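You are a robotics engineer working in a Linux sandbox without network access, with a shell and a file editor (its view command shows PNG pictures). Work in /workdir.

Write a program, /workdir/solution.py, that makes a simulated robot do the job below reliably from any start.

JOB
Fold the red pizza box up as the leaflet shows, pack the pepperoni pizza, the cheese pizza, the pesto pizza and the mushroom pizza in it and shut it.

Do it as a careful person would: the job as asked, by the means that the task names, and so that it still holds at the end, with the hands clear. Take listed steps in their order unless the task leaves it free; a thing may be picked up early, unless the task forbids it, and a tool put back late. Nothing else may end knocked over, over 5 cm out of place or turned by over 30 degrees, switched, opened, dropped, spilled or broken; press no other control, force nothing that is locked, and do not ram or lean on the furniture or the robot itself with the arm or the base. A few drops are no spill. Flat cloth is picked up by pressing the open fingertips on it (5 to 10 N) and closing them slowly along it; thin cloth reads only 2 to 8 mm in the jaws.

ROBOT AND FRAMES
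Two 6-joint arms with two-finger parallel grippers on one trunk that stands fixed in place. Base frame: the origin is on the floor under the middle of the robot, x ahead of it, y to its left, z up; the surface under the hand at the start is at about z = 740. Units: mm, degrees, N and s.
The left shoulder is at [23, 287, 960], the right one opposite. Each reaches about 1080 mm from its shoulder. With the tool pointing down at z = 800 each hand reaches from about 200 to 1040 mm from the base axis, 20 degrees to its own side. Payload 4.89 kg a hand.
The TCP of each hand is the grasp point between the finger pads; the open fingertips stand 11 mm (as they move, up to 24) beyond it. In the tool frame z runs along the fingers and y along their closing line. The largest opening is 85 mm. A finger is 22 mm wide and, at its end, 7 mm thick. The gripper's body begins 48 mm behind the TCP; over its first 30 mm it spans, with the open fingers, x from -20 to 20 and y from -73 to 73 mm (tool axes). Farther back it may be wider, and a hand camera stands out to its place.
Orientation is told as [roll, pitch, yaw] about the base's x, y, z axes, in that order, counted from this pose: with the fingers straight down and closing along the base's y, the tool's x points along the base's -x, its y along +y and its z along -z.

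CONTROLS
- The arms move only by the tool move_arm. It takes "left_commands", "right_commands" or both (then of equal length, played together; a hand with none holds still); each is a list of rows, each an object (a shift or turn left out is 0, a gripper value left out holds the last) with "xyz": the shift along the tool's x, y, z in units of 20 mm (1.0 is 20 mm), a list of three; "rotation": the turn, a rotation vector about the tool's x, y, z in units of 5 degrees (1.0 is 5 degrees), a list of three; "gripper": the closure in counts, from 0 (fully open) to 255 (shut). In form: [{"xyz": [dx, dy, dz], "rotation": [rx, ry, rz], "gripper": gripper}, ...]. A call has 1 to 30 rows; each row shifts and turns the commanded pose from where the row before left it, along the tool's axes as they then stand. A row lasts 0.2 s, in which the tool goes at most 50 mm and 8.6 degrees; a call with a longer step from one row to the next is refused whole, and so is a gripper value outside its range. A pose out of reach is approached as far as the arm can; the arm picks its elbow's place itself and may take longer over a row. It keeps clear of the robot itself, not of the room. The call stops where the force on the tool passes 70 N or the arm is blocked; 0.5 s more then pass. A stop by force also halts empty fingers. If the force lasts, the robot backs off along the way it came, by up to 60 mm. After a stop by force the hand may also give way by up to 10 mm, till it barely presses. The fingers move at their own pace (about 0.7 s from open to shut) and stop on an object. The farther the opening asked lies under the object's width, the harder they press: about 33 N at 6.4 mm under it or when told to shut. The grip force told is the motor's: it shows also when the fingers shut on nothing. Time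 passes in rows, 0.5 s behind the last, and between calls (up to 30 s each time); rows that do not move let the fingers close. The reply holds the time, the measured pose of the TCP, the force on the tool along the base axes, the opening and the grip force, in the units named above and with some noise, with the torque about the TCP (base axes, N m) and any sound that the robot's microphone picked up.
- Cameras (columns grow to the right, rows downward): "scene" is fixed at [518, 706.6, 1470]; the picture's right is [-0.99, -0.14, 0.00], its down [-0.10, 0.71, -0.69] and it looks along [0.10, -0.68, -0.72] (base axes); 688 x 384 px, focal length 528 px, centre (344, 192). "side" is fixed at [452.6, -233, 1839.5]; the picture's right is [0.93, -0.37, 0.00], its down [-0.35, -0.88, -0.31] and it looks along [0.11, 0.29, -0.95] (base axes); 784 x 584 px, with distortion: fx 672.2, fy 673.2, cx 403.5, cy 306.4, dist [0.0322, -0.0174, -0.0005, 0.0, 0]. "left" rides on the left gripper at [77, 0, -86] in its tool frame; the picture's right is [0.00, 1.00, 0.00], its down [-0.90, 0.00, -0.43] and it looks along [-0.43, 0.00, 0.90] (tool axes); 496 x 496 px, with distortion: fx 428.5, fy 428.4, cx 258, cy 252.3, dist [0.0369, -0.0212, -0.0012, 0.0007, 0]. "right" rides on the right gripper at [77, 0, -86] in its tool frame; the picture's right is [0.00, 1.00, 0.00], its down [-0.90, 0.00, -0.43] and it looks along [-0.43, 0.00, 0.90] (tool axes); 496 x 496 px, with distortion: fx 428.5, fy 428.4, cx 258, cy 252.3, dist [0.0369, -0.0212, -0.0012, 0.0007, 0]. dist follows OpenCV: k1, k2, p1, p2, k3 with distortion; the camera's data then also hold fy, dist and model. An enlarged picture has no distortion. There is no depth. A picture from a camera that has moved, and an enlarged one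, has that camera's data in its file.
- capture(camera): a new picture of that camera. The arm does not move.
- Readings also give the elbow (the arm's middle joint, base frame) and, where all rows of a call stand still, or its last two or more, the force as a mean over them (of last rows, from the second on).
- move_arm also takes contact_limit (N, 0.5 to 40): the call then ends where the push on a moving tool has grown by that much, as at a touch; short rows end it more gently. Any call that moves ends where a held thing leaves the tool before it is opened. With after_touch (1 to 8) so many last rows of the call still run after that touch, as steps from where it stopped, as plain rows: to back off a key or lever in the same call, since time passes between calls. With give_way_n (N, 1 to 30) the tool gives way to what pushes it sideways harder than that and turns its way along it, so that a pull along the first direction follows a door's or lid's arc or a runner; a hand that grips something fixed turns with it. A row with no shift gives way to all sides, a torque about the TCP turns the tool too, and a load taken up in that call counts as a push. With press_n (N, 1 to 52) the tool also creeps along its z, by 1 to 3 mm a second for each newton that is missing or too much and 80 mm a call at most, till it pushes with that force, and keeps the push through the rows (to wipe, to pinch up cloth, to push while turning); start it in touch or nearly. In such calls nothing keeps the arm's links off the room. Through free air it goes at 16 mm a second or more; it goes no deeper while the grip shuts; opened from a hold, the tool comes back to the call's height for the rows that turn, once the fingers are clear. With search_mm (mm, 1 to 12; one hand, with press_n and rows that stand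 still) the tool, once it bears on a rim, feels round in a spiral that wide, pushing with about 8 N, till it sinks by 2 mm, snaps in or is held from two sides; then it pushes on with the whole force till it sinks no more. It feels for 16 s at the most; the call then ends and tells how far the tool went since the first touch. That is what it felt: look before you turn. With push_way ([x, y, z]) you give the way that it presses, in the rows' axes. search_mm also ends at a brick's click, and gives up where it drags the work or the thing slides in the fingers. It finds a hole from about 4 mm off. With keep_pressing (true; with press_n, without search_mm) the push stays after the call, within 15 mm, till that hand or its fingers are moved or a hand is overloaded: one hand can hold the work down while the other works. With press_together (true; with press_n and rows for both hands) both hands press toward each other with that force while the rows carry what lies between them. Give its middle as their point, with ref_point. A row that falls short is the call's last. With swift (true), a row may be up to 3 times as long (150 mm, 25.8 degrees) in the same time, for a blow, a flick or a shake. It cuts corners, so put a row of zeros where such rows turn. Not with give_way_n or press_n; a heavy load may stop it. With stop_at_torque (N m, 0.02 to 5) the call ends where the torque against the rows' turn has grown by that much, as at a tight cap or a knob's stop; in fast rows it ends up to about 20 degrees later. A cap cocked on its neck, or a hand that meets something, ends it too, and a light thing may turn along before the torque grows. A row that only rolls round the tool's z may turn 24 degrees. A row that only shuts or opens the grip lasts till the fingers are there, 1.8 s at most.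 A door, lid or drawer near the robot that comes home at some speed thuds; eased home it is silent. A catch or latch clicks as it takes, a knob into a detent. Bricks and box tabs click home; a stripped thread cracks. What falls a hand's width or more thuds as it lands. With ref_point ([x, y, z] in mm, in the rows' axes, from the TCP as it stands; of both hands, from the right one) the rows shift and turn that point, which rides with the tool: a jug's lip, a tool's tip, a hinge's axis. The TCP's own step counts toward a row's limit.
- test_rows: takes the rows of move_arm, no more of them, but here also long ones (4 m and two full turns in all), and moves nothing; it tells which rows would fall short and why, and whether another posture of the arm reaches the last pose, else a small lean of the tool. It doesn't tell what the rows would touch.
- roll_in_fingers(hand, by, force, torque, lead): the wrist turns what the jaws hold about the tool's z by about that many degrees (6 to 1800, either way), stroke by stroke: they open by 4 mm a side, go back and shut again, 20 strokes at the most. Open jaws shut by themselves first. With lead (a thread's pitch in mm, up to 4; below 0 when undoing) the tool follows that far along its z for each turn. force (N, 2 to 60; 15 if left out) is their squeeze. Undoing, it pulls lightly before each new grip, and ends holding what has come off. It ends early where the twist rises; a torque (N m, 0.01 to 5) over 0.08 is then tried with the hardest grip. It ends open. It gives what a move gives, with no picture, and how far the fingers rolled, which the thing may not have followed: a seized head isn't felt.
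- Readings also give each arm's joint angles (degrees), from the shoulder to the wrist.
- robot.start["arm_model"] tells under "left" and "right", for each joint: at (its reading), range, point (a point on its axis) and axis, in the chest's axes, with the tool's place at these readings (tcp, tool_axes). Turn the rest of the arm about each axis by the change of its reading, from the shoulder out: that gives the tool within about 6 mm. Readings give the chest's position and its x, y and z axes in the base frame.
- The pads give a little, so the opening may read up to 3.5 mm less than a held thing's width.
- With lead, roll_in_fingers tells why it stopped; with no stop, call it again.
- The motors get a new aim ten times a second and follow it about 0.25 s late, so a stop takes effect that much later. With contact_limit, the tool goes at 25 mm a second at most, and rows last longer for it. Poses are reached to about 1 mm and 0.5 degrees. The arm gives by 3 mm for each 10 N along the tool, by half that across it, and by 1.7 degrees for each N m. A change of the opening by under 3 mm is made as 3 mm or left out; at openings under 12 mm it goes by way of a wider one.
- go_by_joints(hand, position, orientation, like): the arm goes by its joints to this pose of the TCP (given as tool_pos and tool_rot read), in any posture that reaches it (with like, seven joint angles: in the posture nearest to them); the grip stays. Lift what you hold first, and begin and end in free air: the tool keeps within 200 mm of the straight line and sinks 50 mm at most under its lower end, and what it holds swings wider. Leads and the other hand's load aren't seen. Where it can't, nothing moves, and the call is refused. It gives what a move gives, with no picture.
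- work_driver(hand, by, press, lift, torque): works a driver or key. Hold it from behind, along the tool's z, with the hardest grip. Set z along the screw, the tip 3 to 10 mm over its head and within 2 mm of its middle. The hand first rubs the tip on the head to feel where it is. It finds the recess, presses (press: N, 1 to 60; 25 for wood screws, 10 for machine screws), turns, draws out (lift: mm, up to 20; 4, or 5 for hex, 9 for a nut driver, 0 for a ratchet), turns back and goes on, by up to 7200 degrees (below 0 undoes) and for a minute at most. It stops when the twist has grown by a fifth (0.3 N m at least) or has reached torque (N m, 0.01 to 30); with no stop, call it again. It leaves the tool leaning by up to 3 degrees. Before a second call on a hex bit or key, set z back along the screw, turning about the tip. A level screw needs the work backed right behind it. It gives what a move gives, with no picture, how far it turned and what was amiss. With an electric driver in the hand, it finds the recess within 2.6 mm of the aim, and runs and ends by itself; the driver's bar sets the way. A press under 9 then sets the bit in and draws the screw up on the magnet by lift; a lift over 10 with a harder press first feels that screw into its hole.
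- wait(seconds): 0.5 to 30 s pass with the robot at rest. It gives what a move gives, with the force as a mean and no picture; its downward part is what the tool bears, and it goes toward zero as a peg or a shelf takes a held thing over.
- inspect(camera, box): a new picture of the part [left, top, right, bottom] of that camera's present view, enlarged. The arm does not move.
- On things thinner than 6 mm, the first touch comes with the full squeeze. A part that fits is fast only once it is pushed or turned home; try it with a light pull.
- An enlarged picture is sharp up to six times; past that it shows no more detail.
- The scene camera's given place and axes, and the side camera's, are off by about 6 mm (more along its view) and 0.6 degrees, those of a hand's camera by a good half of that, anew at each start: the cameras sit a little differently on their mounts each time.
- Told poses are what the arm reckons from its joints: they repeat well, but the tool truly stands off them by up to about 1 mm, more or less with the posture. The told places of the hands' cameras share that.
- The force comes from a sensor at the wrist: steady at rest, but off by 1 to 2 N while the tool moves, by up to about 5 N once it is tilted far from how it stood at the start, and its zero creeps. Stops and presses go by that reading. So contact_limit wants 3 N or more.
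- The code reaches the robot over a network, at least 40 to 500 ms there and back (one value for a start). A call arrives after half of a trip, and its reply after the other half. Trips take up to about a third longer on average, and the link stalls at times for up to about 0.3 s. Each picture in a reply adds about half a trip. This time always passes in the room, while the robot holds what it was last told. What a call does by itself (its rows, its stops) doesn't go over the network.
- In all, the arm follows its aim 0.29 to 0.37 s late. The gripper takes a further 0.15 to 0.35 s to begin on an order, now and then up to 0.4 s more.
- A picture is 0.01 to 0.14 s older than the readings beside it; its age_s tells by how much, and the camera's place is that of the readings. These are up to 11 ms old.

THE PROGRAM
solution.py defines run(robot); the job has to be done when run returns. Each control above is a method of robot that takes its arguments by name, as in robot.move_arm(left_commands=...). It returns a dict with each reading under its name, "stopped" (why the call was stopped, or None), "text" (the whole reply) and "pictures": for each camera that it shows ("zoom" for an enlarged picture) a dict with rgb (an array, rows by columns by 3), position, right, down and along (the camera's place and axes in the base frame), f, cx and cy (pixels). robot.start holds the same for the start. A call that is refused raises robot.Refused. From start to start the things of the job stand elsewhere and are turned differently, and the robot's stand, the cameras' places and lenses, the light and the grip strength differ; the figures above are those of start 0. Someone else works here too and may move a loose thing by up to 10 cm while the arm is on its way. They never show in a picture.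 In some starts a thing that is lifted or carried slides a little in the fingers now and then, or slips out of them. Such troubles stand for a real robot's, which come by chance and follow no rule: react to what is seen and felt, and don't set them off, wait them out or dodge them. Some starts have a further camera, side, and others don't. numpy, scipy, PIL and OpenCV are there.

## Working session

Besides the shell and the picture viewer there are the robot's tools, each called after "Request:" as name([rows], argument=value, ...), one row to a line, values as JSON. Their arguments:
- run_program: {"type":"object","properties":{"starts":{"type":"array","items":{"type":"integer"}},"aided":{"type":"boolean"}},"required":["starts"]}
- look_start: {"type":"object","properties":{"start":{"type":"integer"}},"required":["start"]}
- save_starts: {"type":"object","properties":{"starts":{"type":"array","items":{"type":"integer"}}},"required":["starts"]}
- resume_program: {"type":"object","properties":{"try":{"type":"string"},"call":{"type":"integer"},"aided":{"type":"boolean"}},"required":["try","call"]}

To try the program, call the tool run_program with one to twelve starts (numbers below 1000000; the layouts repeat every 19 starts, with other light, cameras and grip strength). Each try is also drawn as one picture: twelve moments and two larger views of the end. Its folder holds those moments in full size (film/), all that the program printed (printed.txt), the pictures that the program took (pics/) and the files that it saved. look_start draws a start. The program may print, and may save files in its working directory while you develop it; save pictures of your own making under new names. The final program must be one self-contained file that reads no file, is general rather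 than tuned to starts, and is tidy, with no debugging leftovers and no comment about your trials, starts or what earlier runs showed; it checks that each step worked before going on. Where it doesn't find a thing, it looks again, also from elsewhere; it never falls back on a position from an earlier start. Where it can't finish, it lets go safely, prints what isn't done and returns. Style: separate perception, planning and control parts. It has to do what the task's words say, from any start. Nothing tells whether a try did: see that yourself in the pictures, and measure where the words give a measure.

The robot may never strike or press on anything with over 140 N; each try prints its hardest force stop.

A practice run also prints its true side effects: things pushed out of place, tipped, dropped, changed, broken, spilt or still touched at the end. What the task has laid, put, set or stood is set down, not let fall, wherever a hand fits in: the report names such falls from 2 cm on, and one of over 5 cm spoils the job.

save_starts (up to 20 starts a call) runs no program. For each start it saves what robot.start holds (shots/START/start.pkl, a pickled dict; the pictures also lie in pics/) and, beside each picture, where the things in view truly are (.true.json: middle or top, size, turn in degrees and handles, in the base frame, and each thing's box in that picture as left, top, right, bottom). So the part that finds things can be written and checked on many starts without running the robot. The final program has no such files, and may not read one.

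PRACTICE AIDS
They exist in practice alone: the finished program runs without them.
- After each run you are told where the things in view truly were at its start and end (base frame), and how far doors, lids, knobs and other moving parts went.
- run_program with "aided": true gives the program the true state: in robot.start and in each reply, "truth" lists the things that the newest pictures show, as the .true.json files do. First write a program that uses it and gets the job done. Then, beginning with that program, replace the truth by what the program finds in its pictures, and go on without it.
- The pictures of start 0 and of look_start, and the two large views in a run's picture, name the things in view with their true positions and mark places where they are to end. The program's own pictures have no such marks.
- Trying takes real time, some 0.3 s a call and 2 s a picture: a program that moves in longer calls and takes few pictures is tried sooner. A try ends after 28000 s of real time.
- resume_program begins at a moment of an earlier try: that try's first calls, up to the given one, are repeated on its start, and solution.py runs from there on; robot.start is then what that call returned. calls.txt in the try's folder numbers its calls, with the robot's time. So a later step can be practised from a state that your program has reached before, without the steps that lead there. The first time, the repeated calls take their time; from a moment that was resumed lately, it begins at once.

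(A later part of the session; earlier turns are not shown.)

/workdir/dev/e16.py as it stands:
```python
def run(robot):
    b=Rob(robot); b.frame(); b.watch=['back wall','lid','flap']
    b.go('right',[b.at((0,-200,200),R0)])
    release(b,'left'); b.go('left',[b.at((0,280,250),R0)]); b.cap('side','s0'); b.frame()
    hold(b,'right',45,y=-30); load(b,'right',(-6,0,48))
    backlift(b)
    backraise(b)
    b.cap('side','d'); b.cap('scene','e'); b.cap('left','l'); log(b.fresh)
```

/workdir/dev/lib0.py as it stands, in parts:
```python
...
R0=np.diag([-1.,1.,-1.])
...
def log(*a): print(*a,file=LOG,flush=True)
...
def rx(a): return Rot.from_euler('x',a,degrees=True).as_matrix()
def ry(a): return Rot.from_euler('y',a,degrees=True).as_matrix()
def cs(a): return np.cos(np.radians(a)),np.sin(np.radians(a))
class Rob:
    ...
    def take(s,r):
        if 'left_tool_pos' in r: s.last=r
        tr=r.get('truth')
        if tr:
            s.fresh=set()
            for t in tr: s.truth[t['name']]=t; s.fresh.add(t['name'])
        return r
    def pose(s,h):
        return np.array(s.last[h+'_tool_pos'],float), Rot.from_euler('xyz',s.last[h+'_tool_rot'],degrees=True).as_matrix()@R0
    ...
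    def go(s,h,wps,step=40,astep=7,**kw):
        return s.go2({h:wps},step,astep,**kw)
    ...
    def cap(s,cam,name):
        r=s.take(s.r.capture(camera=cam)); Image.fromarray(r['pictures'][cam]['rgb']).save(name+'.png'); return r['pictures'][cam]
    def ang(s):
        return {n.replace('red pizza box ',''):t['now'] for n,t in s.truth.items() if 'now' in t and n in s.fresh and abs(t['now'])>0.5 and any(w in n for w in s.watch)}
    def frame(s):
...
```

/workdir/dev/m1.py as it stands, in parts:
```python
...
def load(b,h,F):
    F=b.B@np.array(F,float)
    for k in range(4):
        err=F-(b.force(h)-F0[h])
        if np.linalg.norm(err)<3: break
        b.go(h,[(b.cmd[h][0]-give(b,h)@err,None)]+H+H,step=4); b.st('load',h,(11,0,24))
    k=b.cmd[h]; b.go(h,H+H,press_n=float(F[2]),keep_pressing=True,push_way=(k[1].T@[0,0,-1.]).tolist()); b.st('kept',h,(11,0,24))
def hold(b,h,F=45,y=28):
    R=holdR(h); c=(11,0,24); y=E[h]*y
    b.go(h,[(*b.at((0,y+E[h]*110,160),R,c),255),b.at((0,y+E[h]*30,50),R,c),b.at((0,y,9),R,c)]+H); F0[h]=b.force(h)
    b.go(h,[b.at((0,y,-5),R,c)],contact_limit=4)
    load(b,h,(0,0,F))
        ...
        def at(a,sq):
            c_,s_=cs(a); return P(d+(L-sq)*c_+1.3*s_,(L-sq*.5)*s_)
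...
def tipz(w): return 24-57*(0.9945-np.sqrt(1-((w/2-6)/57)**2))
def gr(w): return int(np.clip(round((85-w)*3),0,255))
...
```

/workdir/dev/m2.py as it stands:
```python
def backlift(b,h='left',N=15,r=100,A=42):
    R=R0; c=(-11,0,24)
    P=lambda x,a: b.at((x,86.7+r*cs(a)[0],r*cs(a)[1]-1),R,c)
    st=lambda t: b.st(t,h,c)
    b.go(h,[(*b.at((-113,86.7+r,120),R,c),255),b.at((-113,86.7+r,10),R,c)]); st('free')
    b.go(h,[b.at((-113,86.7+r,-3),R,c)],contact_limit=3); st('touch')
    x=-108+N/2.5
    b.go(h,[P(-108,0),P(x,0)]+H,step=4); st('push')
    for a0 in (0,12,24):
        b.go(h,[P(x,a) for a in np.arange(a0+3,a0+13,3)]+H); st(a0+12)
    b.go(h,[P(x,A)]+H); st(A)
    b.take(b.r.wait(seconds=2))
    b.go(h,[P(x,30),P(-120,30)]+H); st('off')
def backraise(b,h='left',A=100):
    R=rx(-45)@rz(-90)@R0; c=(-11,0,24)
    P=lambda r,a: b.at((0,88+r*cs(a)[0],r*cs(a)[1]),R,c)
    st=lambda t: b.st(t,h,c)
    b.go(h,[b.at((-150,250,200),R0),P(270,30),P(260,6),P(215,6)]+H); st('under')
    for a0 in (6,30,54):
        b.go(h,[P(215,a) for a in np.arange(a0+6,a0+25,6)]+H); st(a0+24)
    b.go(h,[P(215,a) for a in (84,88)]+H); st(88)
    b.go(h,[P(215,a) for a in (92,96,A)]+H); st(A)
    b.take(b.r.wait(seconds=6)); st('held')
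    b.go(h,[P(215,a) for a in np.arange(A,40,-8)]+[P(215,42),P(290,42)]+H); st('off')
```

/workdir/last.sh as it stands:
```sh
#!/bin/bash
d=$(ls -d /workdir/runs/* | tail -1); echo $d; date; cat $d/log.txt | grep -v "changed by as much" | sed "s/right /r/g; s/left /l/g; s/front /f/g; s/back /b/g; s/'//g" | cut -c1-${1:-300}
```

```bash
cd /workdir; ./last.sh
```

```text
/workdir/runs/032_start3
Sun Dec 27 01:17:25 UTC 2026
   load [-0.  30.5  2.1] [ 0.8  6.3 43.1] {} [-0.   0.3] -0.4 0 0.0
   load [-0.1 30.5  2.1] [-1.1 -0.9 44.7] {} [-0.   0.3] -0.4 0 0.0
   kept [-0.1 30.5  2.1] [-1.3 -1.2 45. ] {} [-0.   0.3] -0.4 0 0.0
   load [-0.1 30.5  2.1] [-2.7  0.1 46.5] {} [-0.   0.3] -0.4 0 0.0
   kept [-0.1 30.5  2.1] [-3.1 -0.1 48.2] {} [-0.   0.3] -0.4 0 0.0
   free [-115.2  186.5   11. ] [ 0.8 -0.2  0.1] {} [-0.   0.3] -0.4 0 0.0
   touch [-115.2  186.3   -0.5] [ 0.  -0.9  1.1] {} [-0.   0.3] -0.4 0 0.0
   push [-106.1  187.2   -0.7] [-12.6   1.4   4.6] {} [ 1.2 -0.4] -0.4 0 0.0
   12 [-104.6  185.1   17.9] [-7.9  2.7 -0.7] {bwall: 7.7, llid wing: 2.7} [ 2.2 -0.1] -1.4 0 0.0
   24 [-101.7  178.1   39.5] [ 0.1 -0.  -0.1] {llid wing: 1.1} [ 2.2 -0.1] -1.4 0 0.0
   36 [-101.8  167.9   57.8] [-0.  -0.2 -0.4] {llid wing: 1.1} [ 2.2 -0.1] -1.4 0 0.0
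   42 [-102.   161.2   65.6] [ 0.2 -0.  -0.4] {llid wing: 1.1} [ 2.2 -0.1] -1.4 0 0.0
   off [-119.6  172.8   48.6] [ 0.2 -0.2 -0. ] {llid wing: 1.1} [ 2.2 -0.1] -1.4 0 0.0
   under [  0.2 300.9  22.3] [ 0.5 -0.7 -1.2] {} [ 2.2 -0.1] -1.4 0 0.0
   30 [  0.  273.9 107.6] [ 0.2 -0.6 -1.2] {} [ 2.2 -0.1] -1.4 0 0.0
   54 [  0.7 215.  174.3] [ 0.5 -0.5 -1.4] {} [ 2.2 -0.1] -1.4 0 0.0
   78 [  1.2 132.9 210.5] [ 0.4 -0.7 -1.5] {} [ 2.2 -0.1] -1.4 0 0.0
   88 [  0.9  95.8 214.4] [ 0.5 -0.5 -1.4] {} [ 2.2 -0.1] -1.4 0 0.0
   100 [  1.3  51.1 211.4] [ 0.3 -0.5 -1.5] {} [ 2.2 -0.1] -1.4 0 0.0
   held [  1.4  51.1 211.4] [ 0.3 -0.3 -1.5] {} [ 2.2 -0.1] -1.4 0 0.0
   off [ -0.1 303.4 193.4] [-0.  -0.5 -0.6] {} [ 2.2 -0.1] -1.4 0 0.0
{red pizza box inside, red pizza box, red pizza box rside, red pizza box rbear, red pizza box fwall, pesto pizza, red pizza box rfear, mushroom pizza, red pizza box bwall, red pizza box lside, red pizza box inner wall, red pizza box lbear, red pizza box wall top, cheese pizza, red pizza box lfear, p
```

```bash
cd /workdir; python - <<'EOF'
s=open('dev/m2.py').read()
a=s.index('def backlift'); e=s.index('def backraise')
s=s[:a]+'''def backlift(b,h='left',N=10,r=95,A=42):
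    R=R0; c=(-11,0,24)
    P=lambda x,a: b.at((x,86.7+r*cs(a)[0],r*cs(a)[1]-.5),R,c)
    st=lambda t: b.st(t,h,c)
    def X():
        p,Q=b.pose(h); return (b.B.T@(p+Q@c-b.C))[0]
    b.go(h,[(*b.at((-113,86.7+r,120),R,c),255),b.at((-113,86.7+r,10),R,c)]); st('free')
    b.go(h,[b.at((-113,86.7+r,-3),R,c)],contact_limit=3); st('touch')
    b.go(h,[P(-109,0)]+H,step=4); st('near')
    kw=dict(press_n=N,push_way=[-1,0,0],keep_pressing=True)
    b.go(h,H+H,**kw); st('push')
    for a0 in (0,6,12,18,24,30,36):
        x=X(); b.go(h,[P(x,a) for a in np.arange(a0+3,a0+7,3)]+H,**kw); st(a0+6)
        if X()>-90: raise SystemExit
    b.take(b.r.wait(seconds=2)); x=X()
    b.go(h,[P(x-3,36),P(x-3,28),P(-120,28)]+H); st('off')
'''+s[e:]
open('dev/m2.py','w').write(s)
s=open('dev/e16.py').read()
s=s.replace("hold(b,'right',45,y=-30); load(b,'right',(-6,0,48))","hold(b,'right',45,y=-60); load(b,'right',(8,0,50))")
open('dev/e16.py','w').write(s)
EOF
cat dev/lib0.py dev/m1.py dev/m2.py dev/e16.py > solution.py
```

```text
(no output)
```

Request:
resume_program(try="029_start3", call=115, aided=true)

```text
start 3: the program ran to its end; ended at 328 s after 23 calls; force stops 0; side effects: pizza box is still touched; picture: runs/033_start3/film.png
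truly, at the start (base frame, mm): red pizza box middle [708.0, 80.0, 741.0], turned -15.0 degrees; pepperoni pizza middle [803.0, -313.0, 753.0], turned 124.0 degrees; red pizza box inside top [709.0, 81.0, 743.0], turned -15.0 degrees; cheese pizza middle [755.0, -239.0, 753.0], turned 164.0 degrees; pesto pizza middle [730.0, -361.0, 753.0], turned -156.0 degrees; mushroom pizza middle [681.0, -288.0, 753.0], turned -116.0 degrees; red pizza box left side middle [609.0, 106.0, 741.0], turned to 0.0 degrees (shut 90.0, open 0.0); red pizza box left back ear middle [637.0, 209.0, 741.0], turned to 0.0 degrees (shut 90.0, open 0.0); red pizza box left front ear middle [582.0, 1.0, 741.0], turned to -0.0 degrees (shut 90.0, open 0.0); pizza project tray middle [742.0, -300.0, 748.0], turned 124.0 degrees; red pizza box back wall middle [736.0, 183.0, 741.0], turned to -0.0 degrees (shut 90.0, open 0.0); red pizza box front wall middle [681.0, -24.0, 741.0], turned to -0.0 degrees (shut 90.0, open 0.0); red pizza box left lid wing middle [673.0, 308.0, 741.0], turned to 0.0 degrees (shut 90.0, open 0.0); red pizza box wall top middle [674.0, -47.0, 741.0], turned to -0.0 degrees (shut 90.0, open 0.0); red pizza box inner wall middle [668.0, -70.0, 741.0], turned to 0.0 degrees (shut 90.0, open 0.0); red pizza box lid middle [762.0, 282.0, 741.0], turned to 0.0 degrees (shut 90.0, open 0.0)
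truly, at the end (base frame, mm): red pizza box middle [707.0, 78.0, 741.0], turned -15.0 degrees; pepperoni pizza middle [803.0, -313.0, 753.0], turned 124.0 degrees; red pizza box inside top [707.0, 80.0, 743.0], turned -15.0 degrees; cheese pizza middle [755.0, -239.0, 753.0], turned 164.0 degrees; pesto pizza middle [730.0, -361.0, 753.0], turned -156.0 degrees; mushroom pizza middle [681.0, -288.0, 753.0], turned -116.0 degrees; red pizza box back wall middle [735.0, 181.0, 742.0], turned to 2.3 degrees (shut 90.0, open 0.0); red pizza box left back ear middle [673.0, 174.0, 762.0], turned to 90.8 degrees (shut 90.0, open 0.0); red pizza box right back ear middle [786.0, 144.0, 762.0], turned to 87.9 degrees (shut 90.0, open 0.0); red pizza box left lid wing middle [674.0, 307.0, 744.0], turned to 0.4 degrees (shut 90.0, open 0.0); red pizza box left side middle [628.0, 100.0, 762.0], turned to 89.2 degrees (shut 90.0, open 0.0); red pizza box right side middle [786.0, 56.0, 762.0], turned to 89.2 degrees (shut 90.0, open 0.0); red pizza box inner wall middle [686.0, 1.0, 762.0], turned to 88.1 degrees (shut 90.0, open 0.0); red pizza box lid middle [763.0, 280.0, 744.0], turned to -1.7 degrees (shut 90.0, open 0.0); red pizza box wall top middle [685.0, -2.0, 782.0], turned to 90.9 degrees (shut 90.0, open 0.0); red pizza box front wall middle [684.0, -6.0, 762.0], turned to 89.3 degrees (shut 90.0, open 0.0)
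truly, parts that move: red pizza box left side turns from 90 (shut) to 0 (open) degrees: 0 at the start, 0 to 89.3 on the way, 89.2 at the end; red pizza box left back ear turns from 90 (shut) to 0 (open) degrees: 0 at the start, 0 to 90.8 on the way, 90.8 at the end; red pizza box left front ear turns from 90 (shut) to 0 (open) degrees: -0 at the start, -0 to 89.5 on the way, 89.5 at the end; red pizza box back wall turns from 90 (shut) to 0 (open) degrees: -0 at the start, -0 to 16.3 on the way, 2.3 at the end; red pizza box front wall turns from 90 (shut) to 0 (open) degrees: -0 at the start, -0 to 89.3 on the way, 89.3 at the end; red pizza box left lid wing turns from 90 (shut) to 0 (open) degrees: 0 at the start, 0 to 6.2 on the way, 0.4 at the end; red pizza box wall top turns from 90 (shut) to 0 (open) degrees: -0 at the start, -0 to 90.9 on the way, 90.9 at the end; red pizza box inner wall turns from 90 (shut) to 0 (open) degrees: 0 at the start, 0 to 88.1 on the way, 88.1 at the end
```

```bash
cd /workdir; ./last.sh
```

```text
/workdir/runs/033_start3
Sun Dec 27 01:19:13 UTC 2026
   load [-0.4 60.8  2.1] [-0.1  8.4 41.9] {} [-0.   0.1] -0.2 0 0.0
   load [-0.3 60.8  2.1] [-1.  -0.5 43.6] {} [-0.   0.1] -0.2 0 0.0
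   kept [-0.3 60.8  2.1] [-1.5 -1.6 45. ] {} [-0.   0.1] -0.2 0 0.0
   load [-0.4 60.7  2.1] [ 8.   4.9 48.7] {} [-0.   0.1] -0.2 0 0.0
   load [-0.5 60.7  2. ] [ 8.2 -0.9 49.2] {} [-0.   0.1] -0.2 0 0.0
   kept [-0.5 60.7  2. ] [ 8.  -1.3 50. ] {} [-0.   0.1] -0.2 0 0.0
   free [-113.4  180.3   10.1] [ 0.3 -0.3  0.4] {} [-0.   0.1] -0.2 0 0.0
   touch [-113.1  180.5   -0.7] [ 0.1 -0.9  1.1] {} [-0.   0.1] -0.2 0 0.0
   near [-110.1  181.6   -0.6] [-2.   0.   1.2] {} [-0.   0.1] -0.2 0 0.0
   push [-110.   181.7   -0.7] [-7.5  0.4  3. ] {} [-0.   0.1] -0.2 0 0.0
   6 [-109.7  181.4    7.8] [-8.5  1.8 -0.8] {bwall: 4.5, llid wing: 1.1} [-0.   0.1] -0.2 0 0.0
   12 [-109.1  179.5   19.3] [-9.7  0.6 -1. ] {bwall: 8.9, lid: 4.1, llid wing: 2.9} [-0.   0.1] -0.2 0 0.0
   18 [-108.3  177.3   29.1] [-8.4  0.2 -1.9] {bwall: 12.6, lid: 6.6, llid wing: 4.5} [-0.   0.1] -0.2 0 0.0
   24 [-107.3  173.7   38.2] [-9.8  1.6 -1.5] {bwall: 16.3, lid: 8.8, llid wing: 6.2} [-0.   0.1] -0.2 0 0.0
   30 [-101.6  168.    48.8] [-0.1 -0.3 -0.1] {bwall: 2.3, lid: -1.7} [-0.   0.1] -0.2 0 0.0
   36 [-89.  164.   55.2] [ 0.1 -0.1 -0.2] {bwall: 2.3, lid: -1.7} [-0.   0.1] -0.2 0 0.0
```

```bash
cd /workdir; python - <<'EOF'
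s=open('dev/m2.py').read()
a=s.index('def backlift'); e=s.index('def backraise')
s=s[:a]+'''def backlift(b,h='left',N=10,r=95,A=42):
    c=(-11,0,24)
    lean=lambda a: np.clip((r*cs(a)[1]-1)*1.8,0,35)
    P=lambda x,a: b.at((x,86.7+r*cs(a)[0],r*cs(a)[1]-.5),ry(-lean(a))@R0,c)
    R=R0
    st=lambda t: b.st(t,h,c)
    def X():
        p,Q=b.pose(h); return (b.B.T@(p+Q@c-b.C))[0]
    b.go(h,[(*b.at((-113,86.7+r,120),R,c),255),b.at((-113,86.7+r,10),R,c)]); st('free')
    b.go(h,[b.at((-113,86.7+r,-3),R,c)],contact_limit=3); st('touch')
    b.go(h,[P(-109,0),P(-109+N/2.5,0)]+H,step=4); st('near')
    x=-109+N/2.5
    for a0 in (0,6,12,18,24,30,36,42,48):
        b.go(h,[P(x+a*.15,a) for a in np.arange(a0+3,a0+7,3)]+H); st(a0+6)
    b.take(b.r.wait(seconds=2)); x=X()
    b.go(h,[P(x,44),P(x,34),P(x,26),P(-125,26)]+H); st('off')
'''+s[e:]
open('dev/m2.py','w').write(s)
EOF
python -c "
exec(open('/workdir/dev/lib0.py').read().replace(\"open('log.txt','w')\",'None'))
print((ry(-30)@R0)[:,2])"
cat dev/lib0.py dev/m1.py dev/m2.py dev/e16.py > solution.py
```

```text
[ 0.5  0.  -0.9]
```

Request:
resume_program(try="029_start3", call=115, aided=true)

```text
start 3: the program ran to its end; ended at 363 s after 37 calls; force stops 0; side effects: pizza box is still touched; picture: runs/034_start3/film.png
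truly, at the start (base frame, mm): red pizza box middle [708.0, 80.0, 741.0], turned -15.0 degrees; pepperoni pizza middle [803.0, -313.0, 753.0], turned 124.0 degrees; red pizza box inside top [709.0, 81.0, 743.0], turned -15.0 degrees; cheese pizza middle [755.0, -239.0, 753.0], turned 164.0 degrees; pesto pizza middle [730.0, -361.0, 753.0], turned -156.0 degrees; mushroom pizza middle [681.0, -288.0, 753.0], turned -116.0 degrees; red pizza box left side middle [609.0, 106.0, 741.0], turned to 0.0 degrees (shut 90.0, open 0.0); red pizza box left back ear middle [637.0, 209.0, 741.0], turned to 0.0 degrees (shut 90.0, open 0.0); red pizza box left front ear middle [582.0, 1.0, 741.0], turned to -0.0 degrees (shut 90.0, open 0.0); pizza project tray middle [742.0, -300.0, 748.0], turned 124.0 degrees; red pizza box back wall middle [736.0, 183.0, 741.0], turned to -0.0 degrees (shut 90.0, open 0.0); red pizza box front wall middle [681.0, -24.0, 741.0], turned to -0.0 degrees (shut 90.0, open 0.0); red pizza box left lid wing middle [673.0, 308.0, 741.0], turned to 0.0 degrees (shut 90.0, open 0.0); red pizza box wall top middle [674.0, -47.0, 741.0], turned to -0.0 degrees (shut 90.0, open 0.0); red pizza box inner wall middle [668.0, -70.0, 741.0], turned to 0.0 degrees (shut 90.0, open 0.0); red pizza box lid middle [762.0, 282.0, 741.0], turned to 0.0 degrees (shut 90.0, open 0.0)
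truly, at the end (base frame, mm): red pizza box middle [704.0, 78.0, 741.0], turned -16.0 degrees; pepperoni pizza middle [803.0, -313.0, 753.0], turned 124.0 degrees; red pizza box inside top [704.0, 79.0, 743.0], turned -16.0 degrees; cheese pizza middle [755.0, -239.0, 753.0], turned 164.0 degrees; pesto pizza middle [730.0, -361.0, 753.0], turned -156.0 degrees; mushroom pizza middle [681.0, -288.0, 753.0], turned -116.0 degrees; red pizza box back wall middle [732.0, 176.0, 755.0], turned to 42.4 degrees (shut 90.0, open 0.0); red pizza box left back ear middle [671.0, 174.0, 762.0], turned to 90.8 degrees (shut 90.0, open 0.0); red pizza box right back ear middle [783.0, 142.0, 762.0], turned to 88.1 degrees (shut 90.0, open 0.0); red pizza box lid flap middle [773.0, 317.0, 890.0], turned to 0.3 degrees (shut 90.0, open 0.0); red pizza box left side middle [625.0, 101.0, 762.0], turned to 89.2 degrees (shut 90.0, open 0.0); red pizza box right side middle [782.0, 55.0, 762.0], turned to 89.2 degrees (shut 90.0, open 0.0); red pizza box lid middle [753.0, 248.0, 824.0], turned to 0.1 degrees (shut 90.0, open 0.0); red pizza box wall top middle [681.0, -2.0, 782.0], turned to 90.9 degrees (shut 90.0, open 0.0); red pizza box front wall middle [680.0, -6.0, 762.0], turned to 89.3 degrees (shut 90.0, open 0.0); red pizza box left lid wing middle [665.0, 276.0, 826.0], turned to 0.9 degrees (shut 90.0, open 0.0)
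truly, parts that move: red pizza box left side turns from 90 (shut) to 0 (open) degrees: 0 at the start, 0 to 89.3 on the way, 89.2 at the end; red pizza box left back ear turns from 90 (shut) to 0 (open) degrees: 0 at the start, 0 to 90.8 on the way, 90.8 at the end; red pizza box left front ear turns from 90 (shut) to 0 (open) degrees: -0 at the start, -0 to 89.5 on the way, 89.5 at the end; red pizza box back wall turns from 90 (shut) to 0 (open) degrees: -0 at the start, -0 to 90.6 on the way, 42.4 at the end; red pizza box front wall turns from 90 (shut) to 0 (open) degrees: -0 at the start, -0 to 89.3 on the way, 89.3 at the end; red pizza box left lid wing turns from 90 (shut) to 0 (open) degrees: 0 at the start, -0.1 to 11.2 on the way, 0.9 at the end; red pizza box wall top turns from 90 (shut) to 0 (open) degrees: -0 at the start, -0 to 90.9 on the way, 90.9 at the end; red pizza box inner wall turns from 90 (shut) to 0 (open) degrees: 0 at the start, 0 to 88.2 on the way, 88.2 at the end
```

```bash
cd /workdir; ./last.sh | tail -n +8
```

```text
   free [-114.   180.9   10. ] [ 0.7 -0.2  0.7] {} [-0.   0.3] -0.4 0 0.0
   touch [-114.4  181.2   -0.5] [-0.  -0.3  1.2] {} [-0.   0.3] -0.4 0 0.0
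   near [-109.1  181.7   -0.6] [-12.2   1.3   4.9] {} [-0.   0.3] -0.4 0 0.0
   6 [-107.8  181.5    7.9] [-10.8   2.   -1.4] {bwall: 5.1} [ 0.2 -0.6] -0.4 0 0.0
   12 [-106.7  180.3   17.9] [-11.1   1.7  -1.7] {bwall: 8.3, lid: 3.1, llid wing: 3.1} [ 0.2 -0.6] -0.4 0 0.0
   18 [-105.7  178.1   27. ] [-11.8   2.   -2. ] {bwall: 11.7, lid: 6.0, llid wing: 5.2} [ 0.2 -0.6] -1.4 0 0.0
   24 [-104.6  174.7   36.4] [-12.9   3.2  -1.7] {bwall: 14.8, lid: 9.2, llid wing: 8.2} [ 0.2 -0.6] -1.4 0 0.0
   30 [-104.   169.8   45.4] [-11.1   2.9  -1.5] {bwall: 20.6, lid: 9.6, llid wing: 8.7} [ 0.2 -0.6] -1.4 0 0.0
   36 [-103.2  164.6   54. ] [-12.7   2.4  -1.4] {bwall: 26.5, lid: 9.7, llid wing: 9.3} [ 0.2 -0.6] -1.4 0 0.0
   42 [-102.7  158.4   61.9] [-13.9   2.8  -0.9] {bwall: 32.5, lid: 9.7, llid wing: 9.8} [ 0.2 -0.6] -2.4 0 0.0
   48 [-102.2  151.4   68.9] [-13.9   3.2  -0.3] {bwall: 38.3, lid: 9.7, llid wing: 9.8} [ 0.5 -1.6] -2.4 0 0.0
   54 [-101.5  143.4   75.4] [-16.1   3.3   0.5] {bwall: 44.0, lid: 9.8, llid wing: 11.2} [ 0.5 -1.6] -2.4 0 0.0
   off [-124.6  171.4   41.1] [-0.6 -0.7 -0.8] {bwall: 11.6, llid wing: 1.0} [ 0.5 -1.6] -2.4 0 0.0
   under [  0.4 301.2  22.3] [ 0.7 -0.5 -1.5] {bwall: 12.3, lid: -2.5} [-1.7 -1.1] -2.4 0 0.0
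   30 [  0.1 274.1 106.9] [ 0.2 -0.4 -1.5] {bwall: 28.2, lid: 3.8} [-1.7 -1.1] -2.4 0 0.0
   54 [  0.6 214.4 173.6] [ 0.1  0.2 -1.7] {bwall: 45.5, lid: 10.4} [-1.7 -1.1] -2.4 0 0.0
   78 [  0.9 132.8 209.9] [ 0.1  0.2 -1.4] {bwall: 68.7, lid: 11.3, llid wing: 1.0} [-2.7 -1.4] -1.4 0 0.0
   88 [  1.   94.9 214.4] [ 0.4  0.4 -1.4] {bwall: 79.3, lid: 10.9, llid wing: 1.0} [-2.7 -1.4] -1.4 0 0.0
   100 [  1.1  51.1 211.4] [ 0.5  0.3 -1.2] {bwall: 90.6, lid: 11.6, llid wing: 1.0} [-2.7 -1.4] -1.4 0 0.0
   held [  1.1  51.1 211.3] [ 0.1  0.5 -1.1] {bwall: 90.6, lid: 11.6, llid wing: 0.9} [-2.9 -0.4] -1.4 0 0.0
   off [  0.2 303.4 194. ] [-0.1 -0.6 -0.6] {bwall: 42.4} [-2.9 -0.4] -1.4 0 0.0
{red pizza box rside, mushroom pizza, red pizza box, red pizza box lbear, red pizza box rbear, red pizza box lid, red pizza box wall top, red pizza box inner wall, red pizza box inside, red pizza box lside, cheese pizza, pepperoni pizza, red pizza box bwall, red pizza box fwall, red pizza box lid fl
```

```bash
cd /workdir; cat >> dev/m2.py <<'EOF'
def lidframe(psi):
    c,s=cs(psi); e=np.array([0,c,s]); n=np.array([0,-s,c])
    return np.array([0,86.7,1.3])+40.9*e,e,n
def wingpose(b,sx,psi,X,N,s,th,w,ref,tilt=0):
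    "ref: (t,c) of the reference point from the tool's middle"
    O,e,n=lidframe(psi); Xh=np.array([sx,0,0.]); ct,st_=cs(th)
    c=ct*Xh+st_*n; t=st_*Xh-ct*n
    R=np.column_stack([np.cross(c,e),-c,-e])
    k=R.T@(ref[0]*t+ref[1]*c)+[0,0,tipz(w)]
    return (*b.at(O+(77+X)*Xh+N*n+s*e,rx(-tilt)@R,k),gr(w))
def wing1(b,sx,h='left',psi=44,A=100,r=24):
    P=lambda a,s,w,r=r: wingpose(b,sx,psi,r*cs(a)[0],r*cs(a)[1],s,90+a,w,(0,0))
    st=lambda t: b.st(t,h)
    b.go(h,[P(0,230,70),P(0,124,70)]+H); st('in')
    p=P(0,126,3); b.go(h,[(p[0],p[1],255)]+H+H+H); st('shut')
    for a0,a1 in((0,35),(35,70),(70,A)):
        b.go(h,[P(a,126,3)[:2] for a in np.linspace(a0,a1,6)[1:]]+H); st(a1)
    b.take(b.r.wait(seconds=3))
    b.go(h,[P(a,126,3)[:2] for a in np.arange(A,59,-7)]+[P(58,126,24)]+H+H); st('open')
    b.go(h,[P(58,170,24),P(58,190,24,60)]+H); st('out')
def wing2(b,sx,h='left',psi=44,d=27,u=9,W=12):
    s=128;T=8
    P=lambda X,N,th,w,psi=psi,s=s: wingpose(b,sx,psi,X,N,s,th,w,(-11,-w/2),T)
    st=lambda t: b.st(t,h)
    b.go(h,[P(30,-20,40,72,s=190),P(30,-20,40,72),P(-d,-20,40,72)]+H); st('in')
    ps=psi+5
    b.go(h,[P(-d,-1.3,40,72,ps)]+H); st('carry')
    for a in (55,70,85,100,115,130):
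        c,s_=cs(a); D=np.array([31*c+1.3*s_+d,31*s_-1.3*c+1.3]); L=np.linalg.norm(D)
        w=np.sqrt(L*L-u*u); th=min(90,np.degrees(np.arctan2(D[1],D[0])+np.arcsin(u/L)))
        b.go(h,[P(-d,-1.3,th,w,ps)]+H+H); st((a,round(th),round(w)))
    for w in (20,16,W):
        b.go(h,[P(-d,-1.3,90,w,ps)]+H+H); st(w)
    b.take(b.r.wait(seconds=8)); st('held')
    b.go(h,[P(-d,-1.3,90,w,ps) for w in (20,30,40,50)]+H+[P(-d,-10,90,66),P(40,-10,90,66),P(40,-10,90,66,s=200)]+H); st('out')
EOF
cat > dev/e17.py <<'EOF'
def run(robot):
    b=Rob(robot); b.frame(); b.watch=['back wall','lid','flap']
    load(b,'right',(0,0,35))
    b.go('left',[b.at((-100,320,260),rx(-45)@R0)]); b.cap('scene','e'); b.frame()
    wing1(b,-1); b.cap('scene','e1'); wing2(b,-1); b.cap('scene','e2')
EOF
cat dev/lib0.py dev/m1.py dev/m2.py dev/e17.py > solution.py; tail -3 runs/034_start3/calls.txt
```

```text
150 362.1 s capture
151 362.6 s capture
152 362.9 s capture
```

Request:
resume_program(try="034_start3", call=150, aided=true)

```text
start 3: the program ran to its end; ended at 428 s after 28 calls; force stops 0; side effects: pizza box is still touched; picture: runs/035_start3/film.png
truly, at the start (base frame, mm): red pizza box middle [708.0, 80.0, 741.0], turned -15.0 degrees; pepperoni pizza middle [803.0, -313.0, 753.0], turned 124.0 degrees; red pizza box inside top [709.0, 81.0, 743.0], turned -15.0 degrees; cheese pizza middle [755.0, -239.0, 753.0], turned 164.0 degrees; pesto pizza middle [730.0, -361.0, 753.0], turned -156.0 degrees; mushroom pizza middle [681.0, -288.0, 753.0], turned -116.0 degrees; red pizza box left side middle [609.0, 106.0, 741.0], turned to 0.0 degrees (shut 90.0, open 0.0); red pizza box left back ear middle [637.0, 209.0, 741.0], turned to 0.0 degrees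 (shut 90.0, open 0.0); red pizza box left front ear middle [582.0, 1.0, 741.0], turned to -0.0 degrees (shut 90.0, open 0.0); pizza project tray middle [742.0, -300.0, 748.0], turned 124.0 degrees; red pizza box back wall middle [736.0, 183.0, 741.0], turned to -0.0 degrees (shut 90.0, open 0.0); red pizza box front wall middle [681.0, -24.0, 741.0], turned to -0.0 degrees (shut 90.0, open 0.0); red pizza box left lid wing middle [673.0, 308.0, 741.0], turned to 0.0 degrees (shut 90.0, open 0.0); red pizza box wall top middle [674.0, -47.0, 741.0], turned to -0.0 degrees (shut 90.0, open 0.0); red pizza box inner wall middle [668.0, -70.0, 741.0], turned to 0.0 degrees (shut 90.0, open 0.0); red pizza box lid middle [762.0, 282.0, 741.0], turned to 0.0 degrees (shut 90.0, open 0.0)
truly, at the end (base frame, mm): red pizza box middle [704.0, 78.0, 741.0], turned -16.0 degrees; pepperoni pizza middle [803.0, -313.0, 753.0], turned 124.0 degrees; red pizza box inside top [705.0, 80.0, 743.0], turned -16.0 degrees; cheese pizza middle [755.0, -239.0, 753.0], turned 164.0 degrees; pesto pizza middle [730.0, -361.0, 753.0], turned -156.0 degrees; mushroom pizza middle [681.0, -288.0, 753.0], turned -116.0 degrees; red pizza box back wall middle [733.0, 176.0, 755.0], turned to 42.5 degrees (shut 90.0, open 0.0); red pizza box left back ear middle [672.0, 174.0, 762.0], turned to 90.7 degrees (shut 90.0, open 0.0); red pizza box right back ear middle [784.0, 142.0, 762.0], turned to 88.0 degrees (shut 90.0, open 0.0); red pizza box left side middle [626.0, 101.0, 762.0], turned to 89.1 degrees (shut 90.0, open 0.0); red pizza box right side middle [783.0, 55.0, 762.0], turned to 89.1 degrees (shut 90.0, open 0.0); red pizza box lid middle [755.0, 248.0, 824.0], turned to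 -0.0 degrees (shut 90.0, open 0.0); red pizza box inner wall middle [682.0, 2.0, 762.0], turned to 88.2 degrees (shut 90.0, open 0.0); red pizza box lid flap middle [775.0, 317.0, 890.0], turned to 1.4 degrees (shut 90.0, open 0.0); red pizza box wall top middle [681.0, -2.0, 782.0], turned to 90.8 degrees (shut 90.0, open 0.0); red pizza box front wall middle [680.0, -5.0, 762.0], turned to 89.3 degrees (shut 90.0, open 0.0)
truly, parts that move: red pizza box left side turns from 90 (shut) to 0 (open) degrees: 0 at the start, 0 to 89.3 on the way, 89.1 at the end; red pizza box left back ear turns from 90 (shut) to 0 (open) degrees: 0 at the start, 0 to 90.8 on the way, 90.7 at the end; red pizza box left front ear turns from 90 (shut) to 0 (open) degrees: -0 at the start, -0 to 89.5 on the way, 89.5 at the end; red pizza box back wall turns from 90 (shut) to 0 (open) degrees: -0 at the start, -0 to 90.6 on the way, 42.5 at the end; red pizza box front wall turns from 90 (shut) to 0 (open) degrees: -0 at the start, -0 to 89.3 on the way, 89.3 at the end; red pizza box left lid wing turns from 90 (shut) to 0 (open) degrees: 0 at the start, -0.1 to 162.9 on the way, 162.9 at the end; red pizza box wall top turns from 90 (shut) to 0 (open) degrees: -0 at the start, -0 to 90.9 on the way, 90.8 at the end; red pizza box inner wall turns from 90 (shut) to 0 (open) degrees: 0 at the start, 0 to 88.2 on the way, 88.2 at the end
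```

```bash
cd /workdir; ./last.sh
```

```text
/workdir/runs/035_start3
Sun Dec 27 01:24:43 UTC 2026
   load [-0.9 60.6  2.3] [ 2.  -1.7 36.7] {bwall: 42.4} [-0.   0.2] 0.1 0 0.0
   load [-0.8 60.7  2.3] [-1.2 -2.3 35.1] {bwall: 42.4} [-0.   0.2] 0.1 0 0.0
   kept [-0.7 60.8  2.3] [-0.9 -2.1 35.1] {bwall: 42.3} [-0.   0.2] 0.1 0 0.0
   in [-101.3  200.6  109.5] [ 0.7 -0.3 -1.5] {bwall: 42.3, llid wing: 0.9} [0. 0.] 0.3 0 70.8
   shut [-101.1  207.7  116.4] [ 0.3 -0.7 -0.8] {bwall: 43.6} [0. 0.] 0.3 0 2.9
   35 [-96.6 197.8 126.8] [-0.9 -0.4 -1.4] {bwall: 43.7, llid wing: 34.4} [0. 0.] 0.3 0 3.2
   70 [-85.2 192.  132.7] [ 0.8 -0.2 -0.5] {bwall: 43.2, lid: 1.0, llid wing: 69.4} [0. 0.] 0.3 0 3.2
   100 [-72.9 191.  133.8] [ 1.3 -0.8 -0.3] {bwall: 43.0, lid: 1.2, llid wing: 99.5} [0. 0.] 0.3 0 3.2
   open [-89.6 192.9 131.1] [ 0.7 -0.2 -1.2] {bwall: 42.1, llid wing: 56.1} [0. 0.] 0.3 0 24.1
   out [-108.7  217.7  197.6] [ 0.4 -0.2 -1.2] {bwall: 42.1, llid wing: 56.1} [0. 0.] 0.3 0 24.1
   in [-84.9 206.9 110.4] [ 1.1 -0.1 -0.8] {bwall: 42.1, llid wing: 56.1} [0. 0.] 0.3 0 72.5
   carry [-84.9 183.2 132.7] [ 0.7 -0.  -1. ] {bwall: 49.7, llid wing: 56.1} [0. 0.] 0.3 0 72.5
   (55, 39, 52) [-77.9 191.8 130.8] [-2.1 -0.3 -0.8] {bwall: 48.1, lid flap: 2.1, lid: 0.8, llid wing: 56.2} [0. 0.] 0.3 0 53.6
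   (70, 48, 48) [-74.1 190.7 133.1] [-2.9  1.  -1. ] {bwall: 49.3, lid flap: 1.8, lid: -0.8, llid wing: 70.9} [1.  0.3] -0.7 0 49.9
   (85, 58, 44) [-70.9 190.2 134.7] [-1.6  1.2 -1. ] {bwall: 49.3, lid flap: 1.5, lid: -1.0, llid wing: 85.6} [1.  0.3] -0.7 0 45.5
   (100, 68, 38) [-67.6 189.9 136.2] [-1.1  0.  -1.5] {bwall: 49.4, lid flap: 1.5, lid: -1.2, llid wing: 97.4} [1.  0.3] -0.7 0 41.2
   (115, 79, 32) [-64.1 190.1 137.1] [0.8 0.6 0.3] {bwall: 48.8, lid flap: 1.5, llid wing: 112.8} [1.  0.3] -0.7 0 35.7
   (130, 90, 26) [-60.9 190.9 137. ] [-0.2  0.8 -0.1] {bwall: 48.4, lid flap: 1.5, llid wing: 125.7} [1.  0.3] -0.7 0 30.4
   20 [-60.4 193.7 134.7] [0.8 1.2 0.5] {bwall: 50.4, lid flap: 1.4, lid: -2.1, llid wing: 148.1} [1.  0.3] -0.7 0 20.9
   16 [-60.8 194.9 133.5] [ 1.8  0.3 -0.5] {bwall: 50.2, lid flap: 1.4, lid: -1.8, llid wing: 155.1} [0. 0.] 0.3 0 16.8
   12 [-60.9 195.5 132.3] [-0.1  1.1  0.3] {bwall: 50.3, lid flap: 1.4, lid: -1.7, llid wing: 162.9} [0. 0.] 0.3 0 12.8
   held [-60.9 195.4 132.3] [-0.1  1.   0.3] {bwall: 50.3, lid flap: 1.4, lid: -1.7, llid wing: 162.9} [0. 0.] 0.3 0 12.8
   out [-127.9  243.3  183.9] [ 0.2  0.  -0.6] {bwall: 42.5, lid flap: 1.4} [0. 0.] 0.3 0 66.4
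```

```bash
cd /workdir; cat >> dev/m2.py <<'EOF'
def flappose(b,psi,S,N,th,w,side):
    O,e,n=lidframe(psi); ct,st_=cs(th)
    c=ct*e+st_*n; t=st_*e-ct*n
    R=np.column_stack([np.cross(c,t),-c,-t])
    k=R.T@(side*w/2*c)+[0,0,tipz(w)]
    return (*b.at(O+(163+S)*e+N*n,R,k),gr(w))
def flap1(b,h='left',psi=43,A=85,r=9):
    P=lambda a,w,r=r: flappose(b,psi-10*a/90,r*cs(a)[0],r*cs(a)[1],90+a,w,0)
    st=lambda t: b.st(t,h)
    b.go(h,[P(0,70,70),P(0,70)]+H); st('in')
    p=P(0,3); b.go(h,[(p[0],p[1],255)]+H+H+H); st('shut')
    for a0,a1 in((0,30),(30,60),(60,A)):
        b.go(h,[P(a,3)[:2] for a in np.linspace(a0,a1,6)[1:]]+H); st(a1)
    b.take(b.r.wait(seconds=3))
    b.go(h,[P(a,3)[:2] for a in np.arange(A,44,-7)]+[P(42,3)[:2],P(42,30)]+H+H); st('open')
    b.go(h,[P(42,30,80)]+H); st('out')
def flap2(b,h='left',psi=43,d=32,u=20,W=13):
    P=lambda S,N,th,w,psi: flappose(b,psi,S,N,th,w,-1)
    st=lambda t: b.st(t,h)
    b.go(h,[P(70,-15,85,75,psi),P(-d,-15,85,75,psi)]+H); st('in')
    ps=84
    b.go(h,[P(-d,-1.3,max(48,85-(q-psi)),75,q) for q in np.linspace(psi,ps,8)]+H); st('carry')
    for a in (50,65,80,95,110,125):
        c,s_=cs(a); D=np.array([32*c+1.3*s_+d,32*s_-1.3*c+1.3]); L=np.linalg.norm(D)
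        th=min(90,np.degrees(np.arctan2(D[1],D[0])+np.arcsin(u/L))); w=D@cs(th)
        b.go(h,[P(-d,-1.3,th,w,ps)]+H+H); st((a,round(th),round(w)))
    for w in (22,17,W):
        b.go(h,[P(-d,-1.3,90,w,ps)]+H+H); st(w)
    b.take(b.r.wait(seconds=8)); st('held')
    b.go(h,[P(-d,-1.3,90,w,ps) for w in (20,30,40,50)]+H+[P(-d,-1.3,90,66,q) for q in np.linspace(ps,psi,7)]+[P(-d,-12,90,66,psi),P(50,-12,90,66,psi)]+H); st('out')
EOF
cat > dev/e18.py <<'EOF'
def run(robot):
    b=Rob(robot); b.frame(); b.watch=['back wall','lid','flap']
    b.go('left',[b.at((-100,320,260),rx(-45)@R0),b.at((100,320,260),rx(-45)@R0)]); b.cap('scene','e'); b.frame()
    wing1(b,1); wing2(b,1,W=14); b.cap('scene','e1')
    b.go('left',[b.at((0,340,260),rx(-45)@R0)]); b.cap('left','l1'); log(b.ang())
    flap1(b); flap2(b); b.cap('scene','e2'); b.cap('left','l2'); log(b.ang())
EOF
cat dev/lib0.py dev/m1.py dev/m2.py dev/e18.py > solution.py; tail -3 runs/035_start3/calls.txt
```

```text
176 424.4 s wait
177 427.7 s move_arm
178 427.9 s capture
```

Request:
resume_program(try="035_start3", call=178, aided=true)

```text
start 3: the program ran to its end; ended at 546 s after 49 calls; force stops 0; side effects: pizza box is still touched; picture: runs/036_start3/film.png
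truly, at the start (base frame, mm): red pizza box middle [708.0, 80.0, 741.0], turned -15.0 degrees; pepperoni pizza middle [803.0, -313.0, 753.0], turned 124.0 degrees; red pizza box inside top [709.0, 81.0, 743.0], turned -15.0 degrees; cheese pizza middle [755.0, -239.0, 753.0], turned 164.0 degrees; pesto pizza middle [730.0, -361.0, 753.0], turned -156.0 degrees; mushroom pizza middle [681.0, -288.0, 753.0], turned -116.0 degrees; red pizza box left side middle [609.0, 106.0, 741.0], turned to 0.0 degrees (shut 90.0, open 0.0); red pizza box left back ear middle [637.0, 209.0, 741.0], turned to 0.0 degrees (shut 90.0, open 0.0); red pizza box left front ear middle [582.0, 1.0, 741.0], turned to -0.0 degrees (shut 90.0, open 0.0); pizza project tray middle [742.0, -300.0, 748.0], turned 124.0 degrees; red pizza box back wall middle [736.0, 183.0, 741.0], turned to -0.0 degrees (shut 90.0, open 0.0); red pizza box front wall middle [681.0, -24.0, 741.0], turned to -0.0 degrees (shut 90.0, open 0.0); red pizza box left lid wing middle [673.0, 308.0, 741.0], turned to 0.0 degrees (shut 90.0, open 0.0); red pizza box wall top middle [674.0, -47.0, 741.0], turned to -0.0 degrees (shut 90.0, open 0.0); red pizza box inner wall middle [668.0, -70.0, 741.0], turned to 0.0 degrees (shut 90.0, open 0.0); red pizza box lid middle [762.0, 282.0, 741.0], turned to 0.0 degrees (shut 90.0, open 0.0)
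truly, at the end (base frame, mm): red pizza box middle [724.0, 76.0, 741.0], turned 4.0 degrees; pepperoni pizza middle [803.0, -313.0, 753.0], turned 124.0 degrees; red pizza box inside top [724.0, 78.0, 743.0], turned 4.0 degrees; cheese pizza middle [755.0, -239.0, 753.0], turned 164.0 degrees; pesto pizza middle [730.0, -361.0, 753.0], turned -156.0 degrees; mushroom pizza middle [681.0, -288.0, 753.0], turned -116.0 degrees; red pizza box back wall middle [717.0, 179.0, 754.0], turned to 39.8 degrees (shut 90.0, open 0.0); red pizza box left back ear middle [660.0, 155.0, 762.0], turned to 90.4 degrees (shut 90.0, open 0.0); red pizza box right back ear middle [777.0, 164.0, 762.0], turned to 87.7 degrees (shut 90.0, open 0.0); red pizza box left side middle [643.0, 71.0, 762.0], turned to 89.1 degrees (shut 90.0, open 0.0); red pizza box right side middle [806.0, 82.0, 762.0], turned to 89.1 degrees (shut 90.0, open 0.0); red pizza box lid flap middle [705.0, 352.0, 851.0], turned to -16.0 degrees (shut 90.0, open 0.0); red pizza box inner wall middle [730.0, -3.0, 762.0], turned to 88.4 degrees (shut 90.0, open 0.0); red pizza box lid middle [711.0, 265.0, 807.0], turned to -10.5 degrees (shut 90.0, open 0.0); red pizza box wall top middle [730.0, -7.0, 783.0], turned to 90.6 degrees (shut 90.0, open 0.0); red pizza box front wall middle [730.0, -10.0, 762.0], turned to 89.3 degrees (shut 90.0, open 0.0)
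truly, parts that move: red pizza box left side turns from 90 (shut) to 0 (open) degrees: 0 at the start, 0 to 89.2 on the way, 89.1 at the end; red pizza box left back ear turns from 90 (shut) to 0 (open) degrees: 0 at the start, 0 to 90.8 on the way, 90.4 at the end; red pizza box left front ear turns from 90 (shut) to 0 (open) degrees: -0 at the start, -0 to -0 on the way, -0 at the end; red pizza box back wall turns from 90 (shut) to 0 (open) degrees: -0 at the start, -0 to 68.9 on the way, 39.8 at the end; red pizza box front wall turns from 90 (shut) to 0 (open) degrees: -0 at the start, -0 to 89.3 on the way, 89.3 at the end; red pizza box left lid wing turns from 90 (shut) to 0 (open) degrees: 0 at the start, 0 to 162.9 on the way, 97.2 at the end; red pizza box wall top turns from 90 (shut) to 0 (open) degrees: -0 at the start, -0 to 90.9 on the way, 90.6 at the end; red pizza box inner wall turns from 90 (shut) to 0 (open) degrees: 0 at the start, 0 to 88.4 on the way, 88.4 at the end
```

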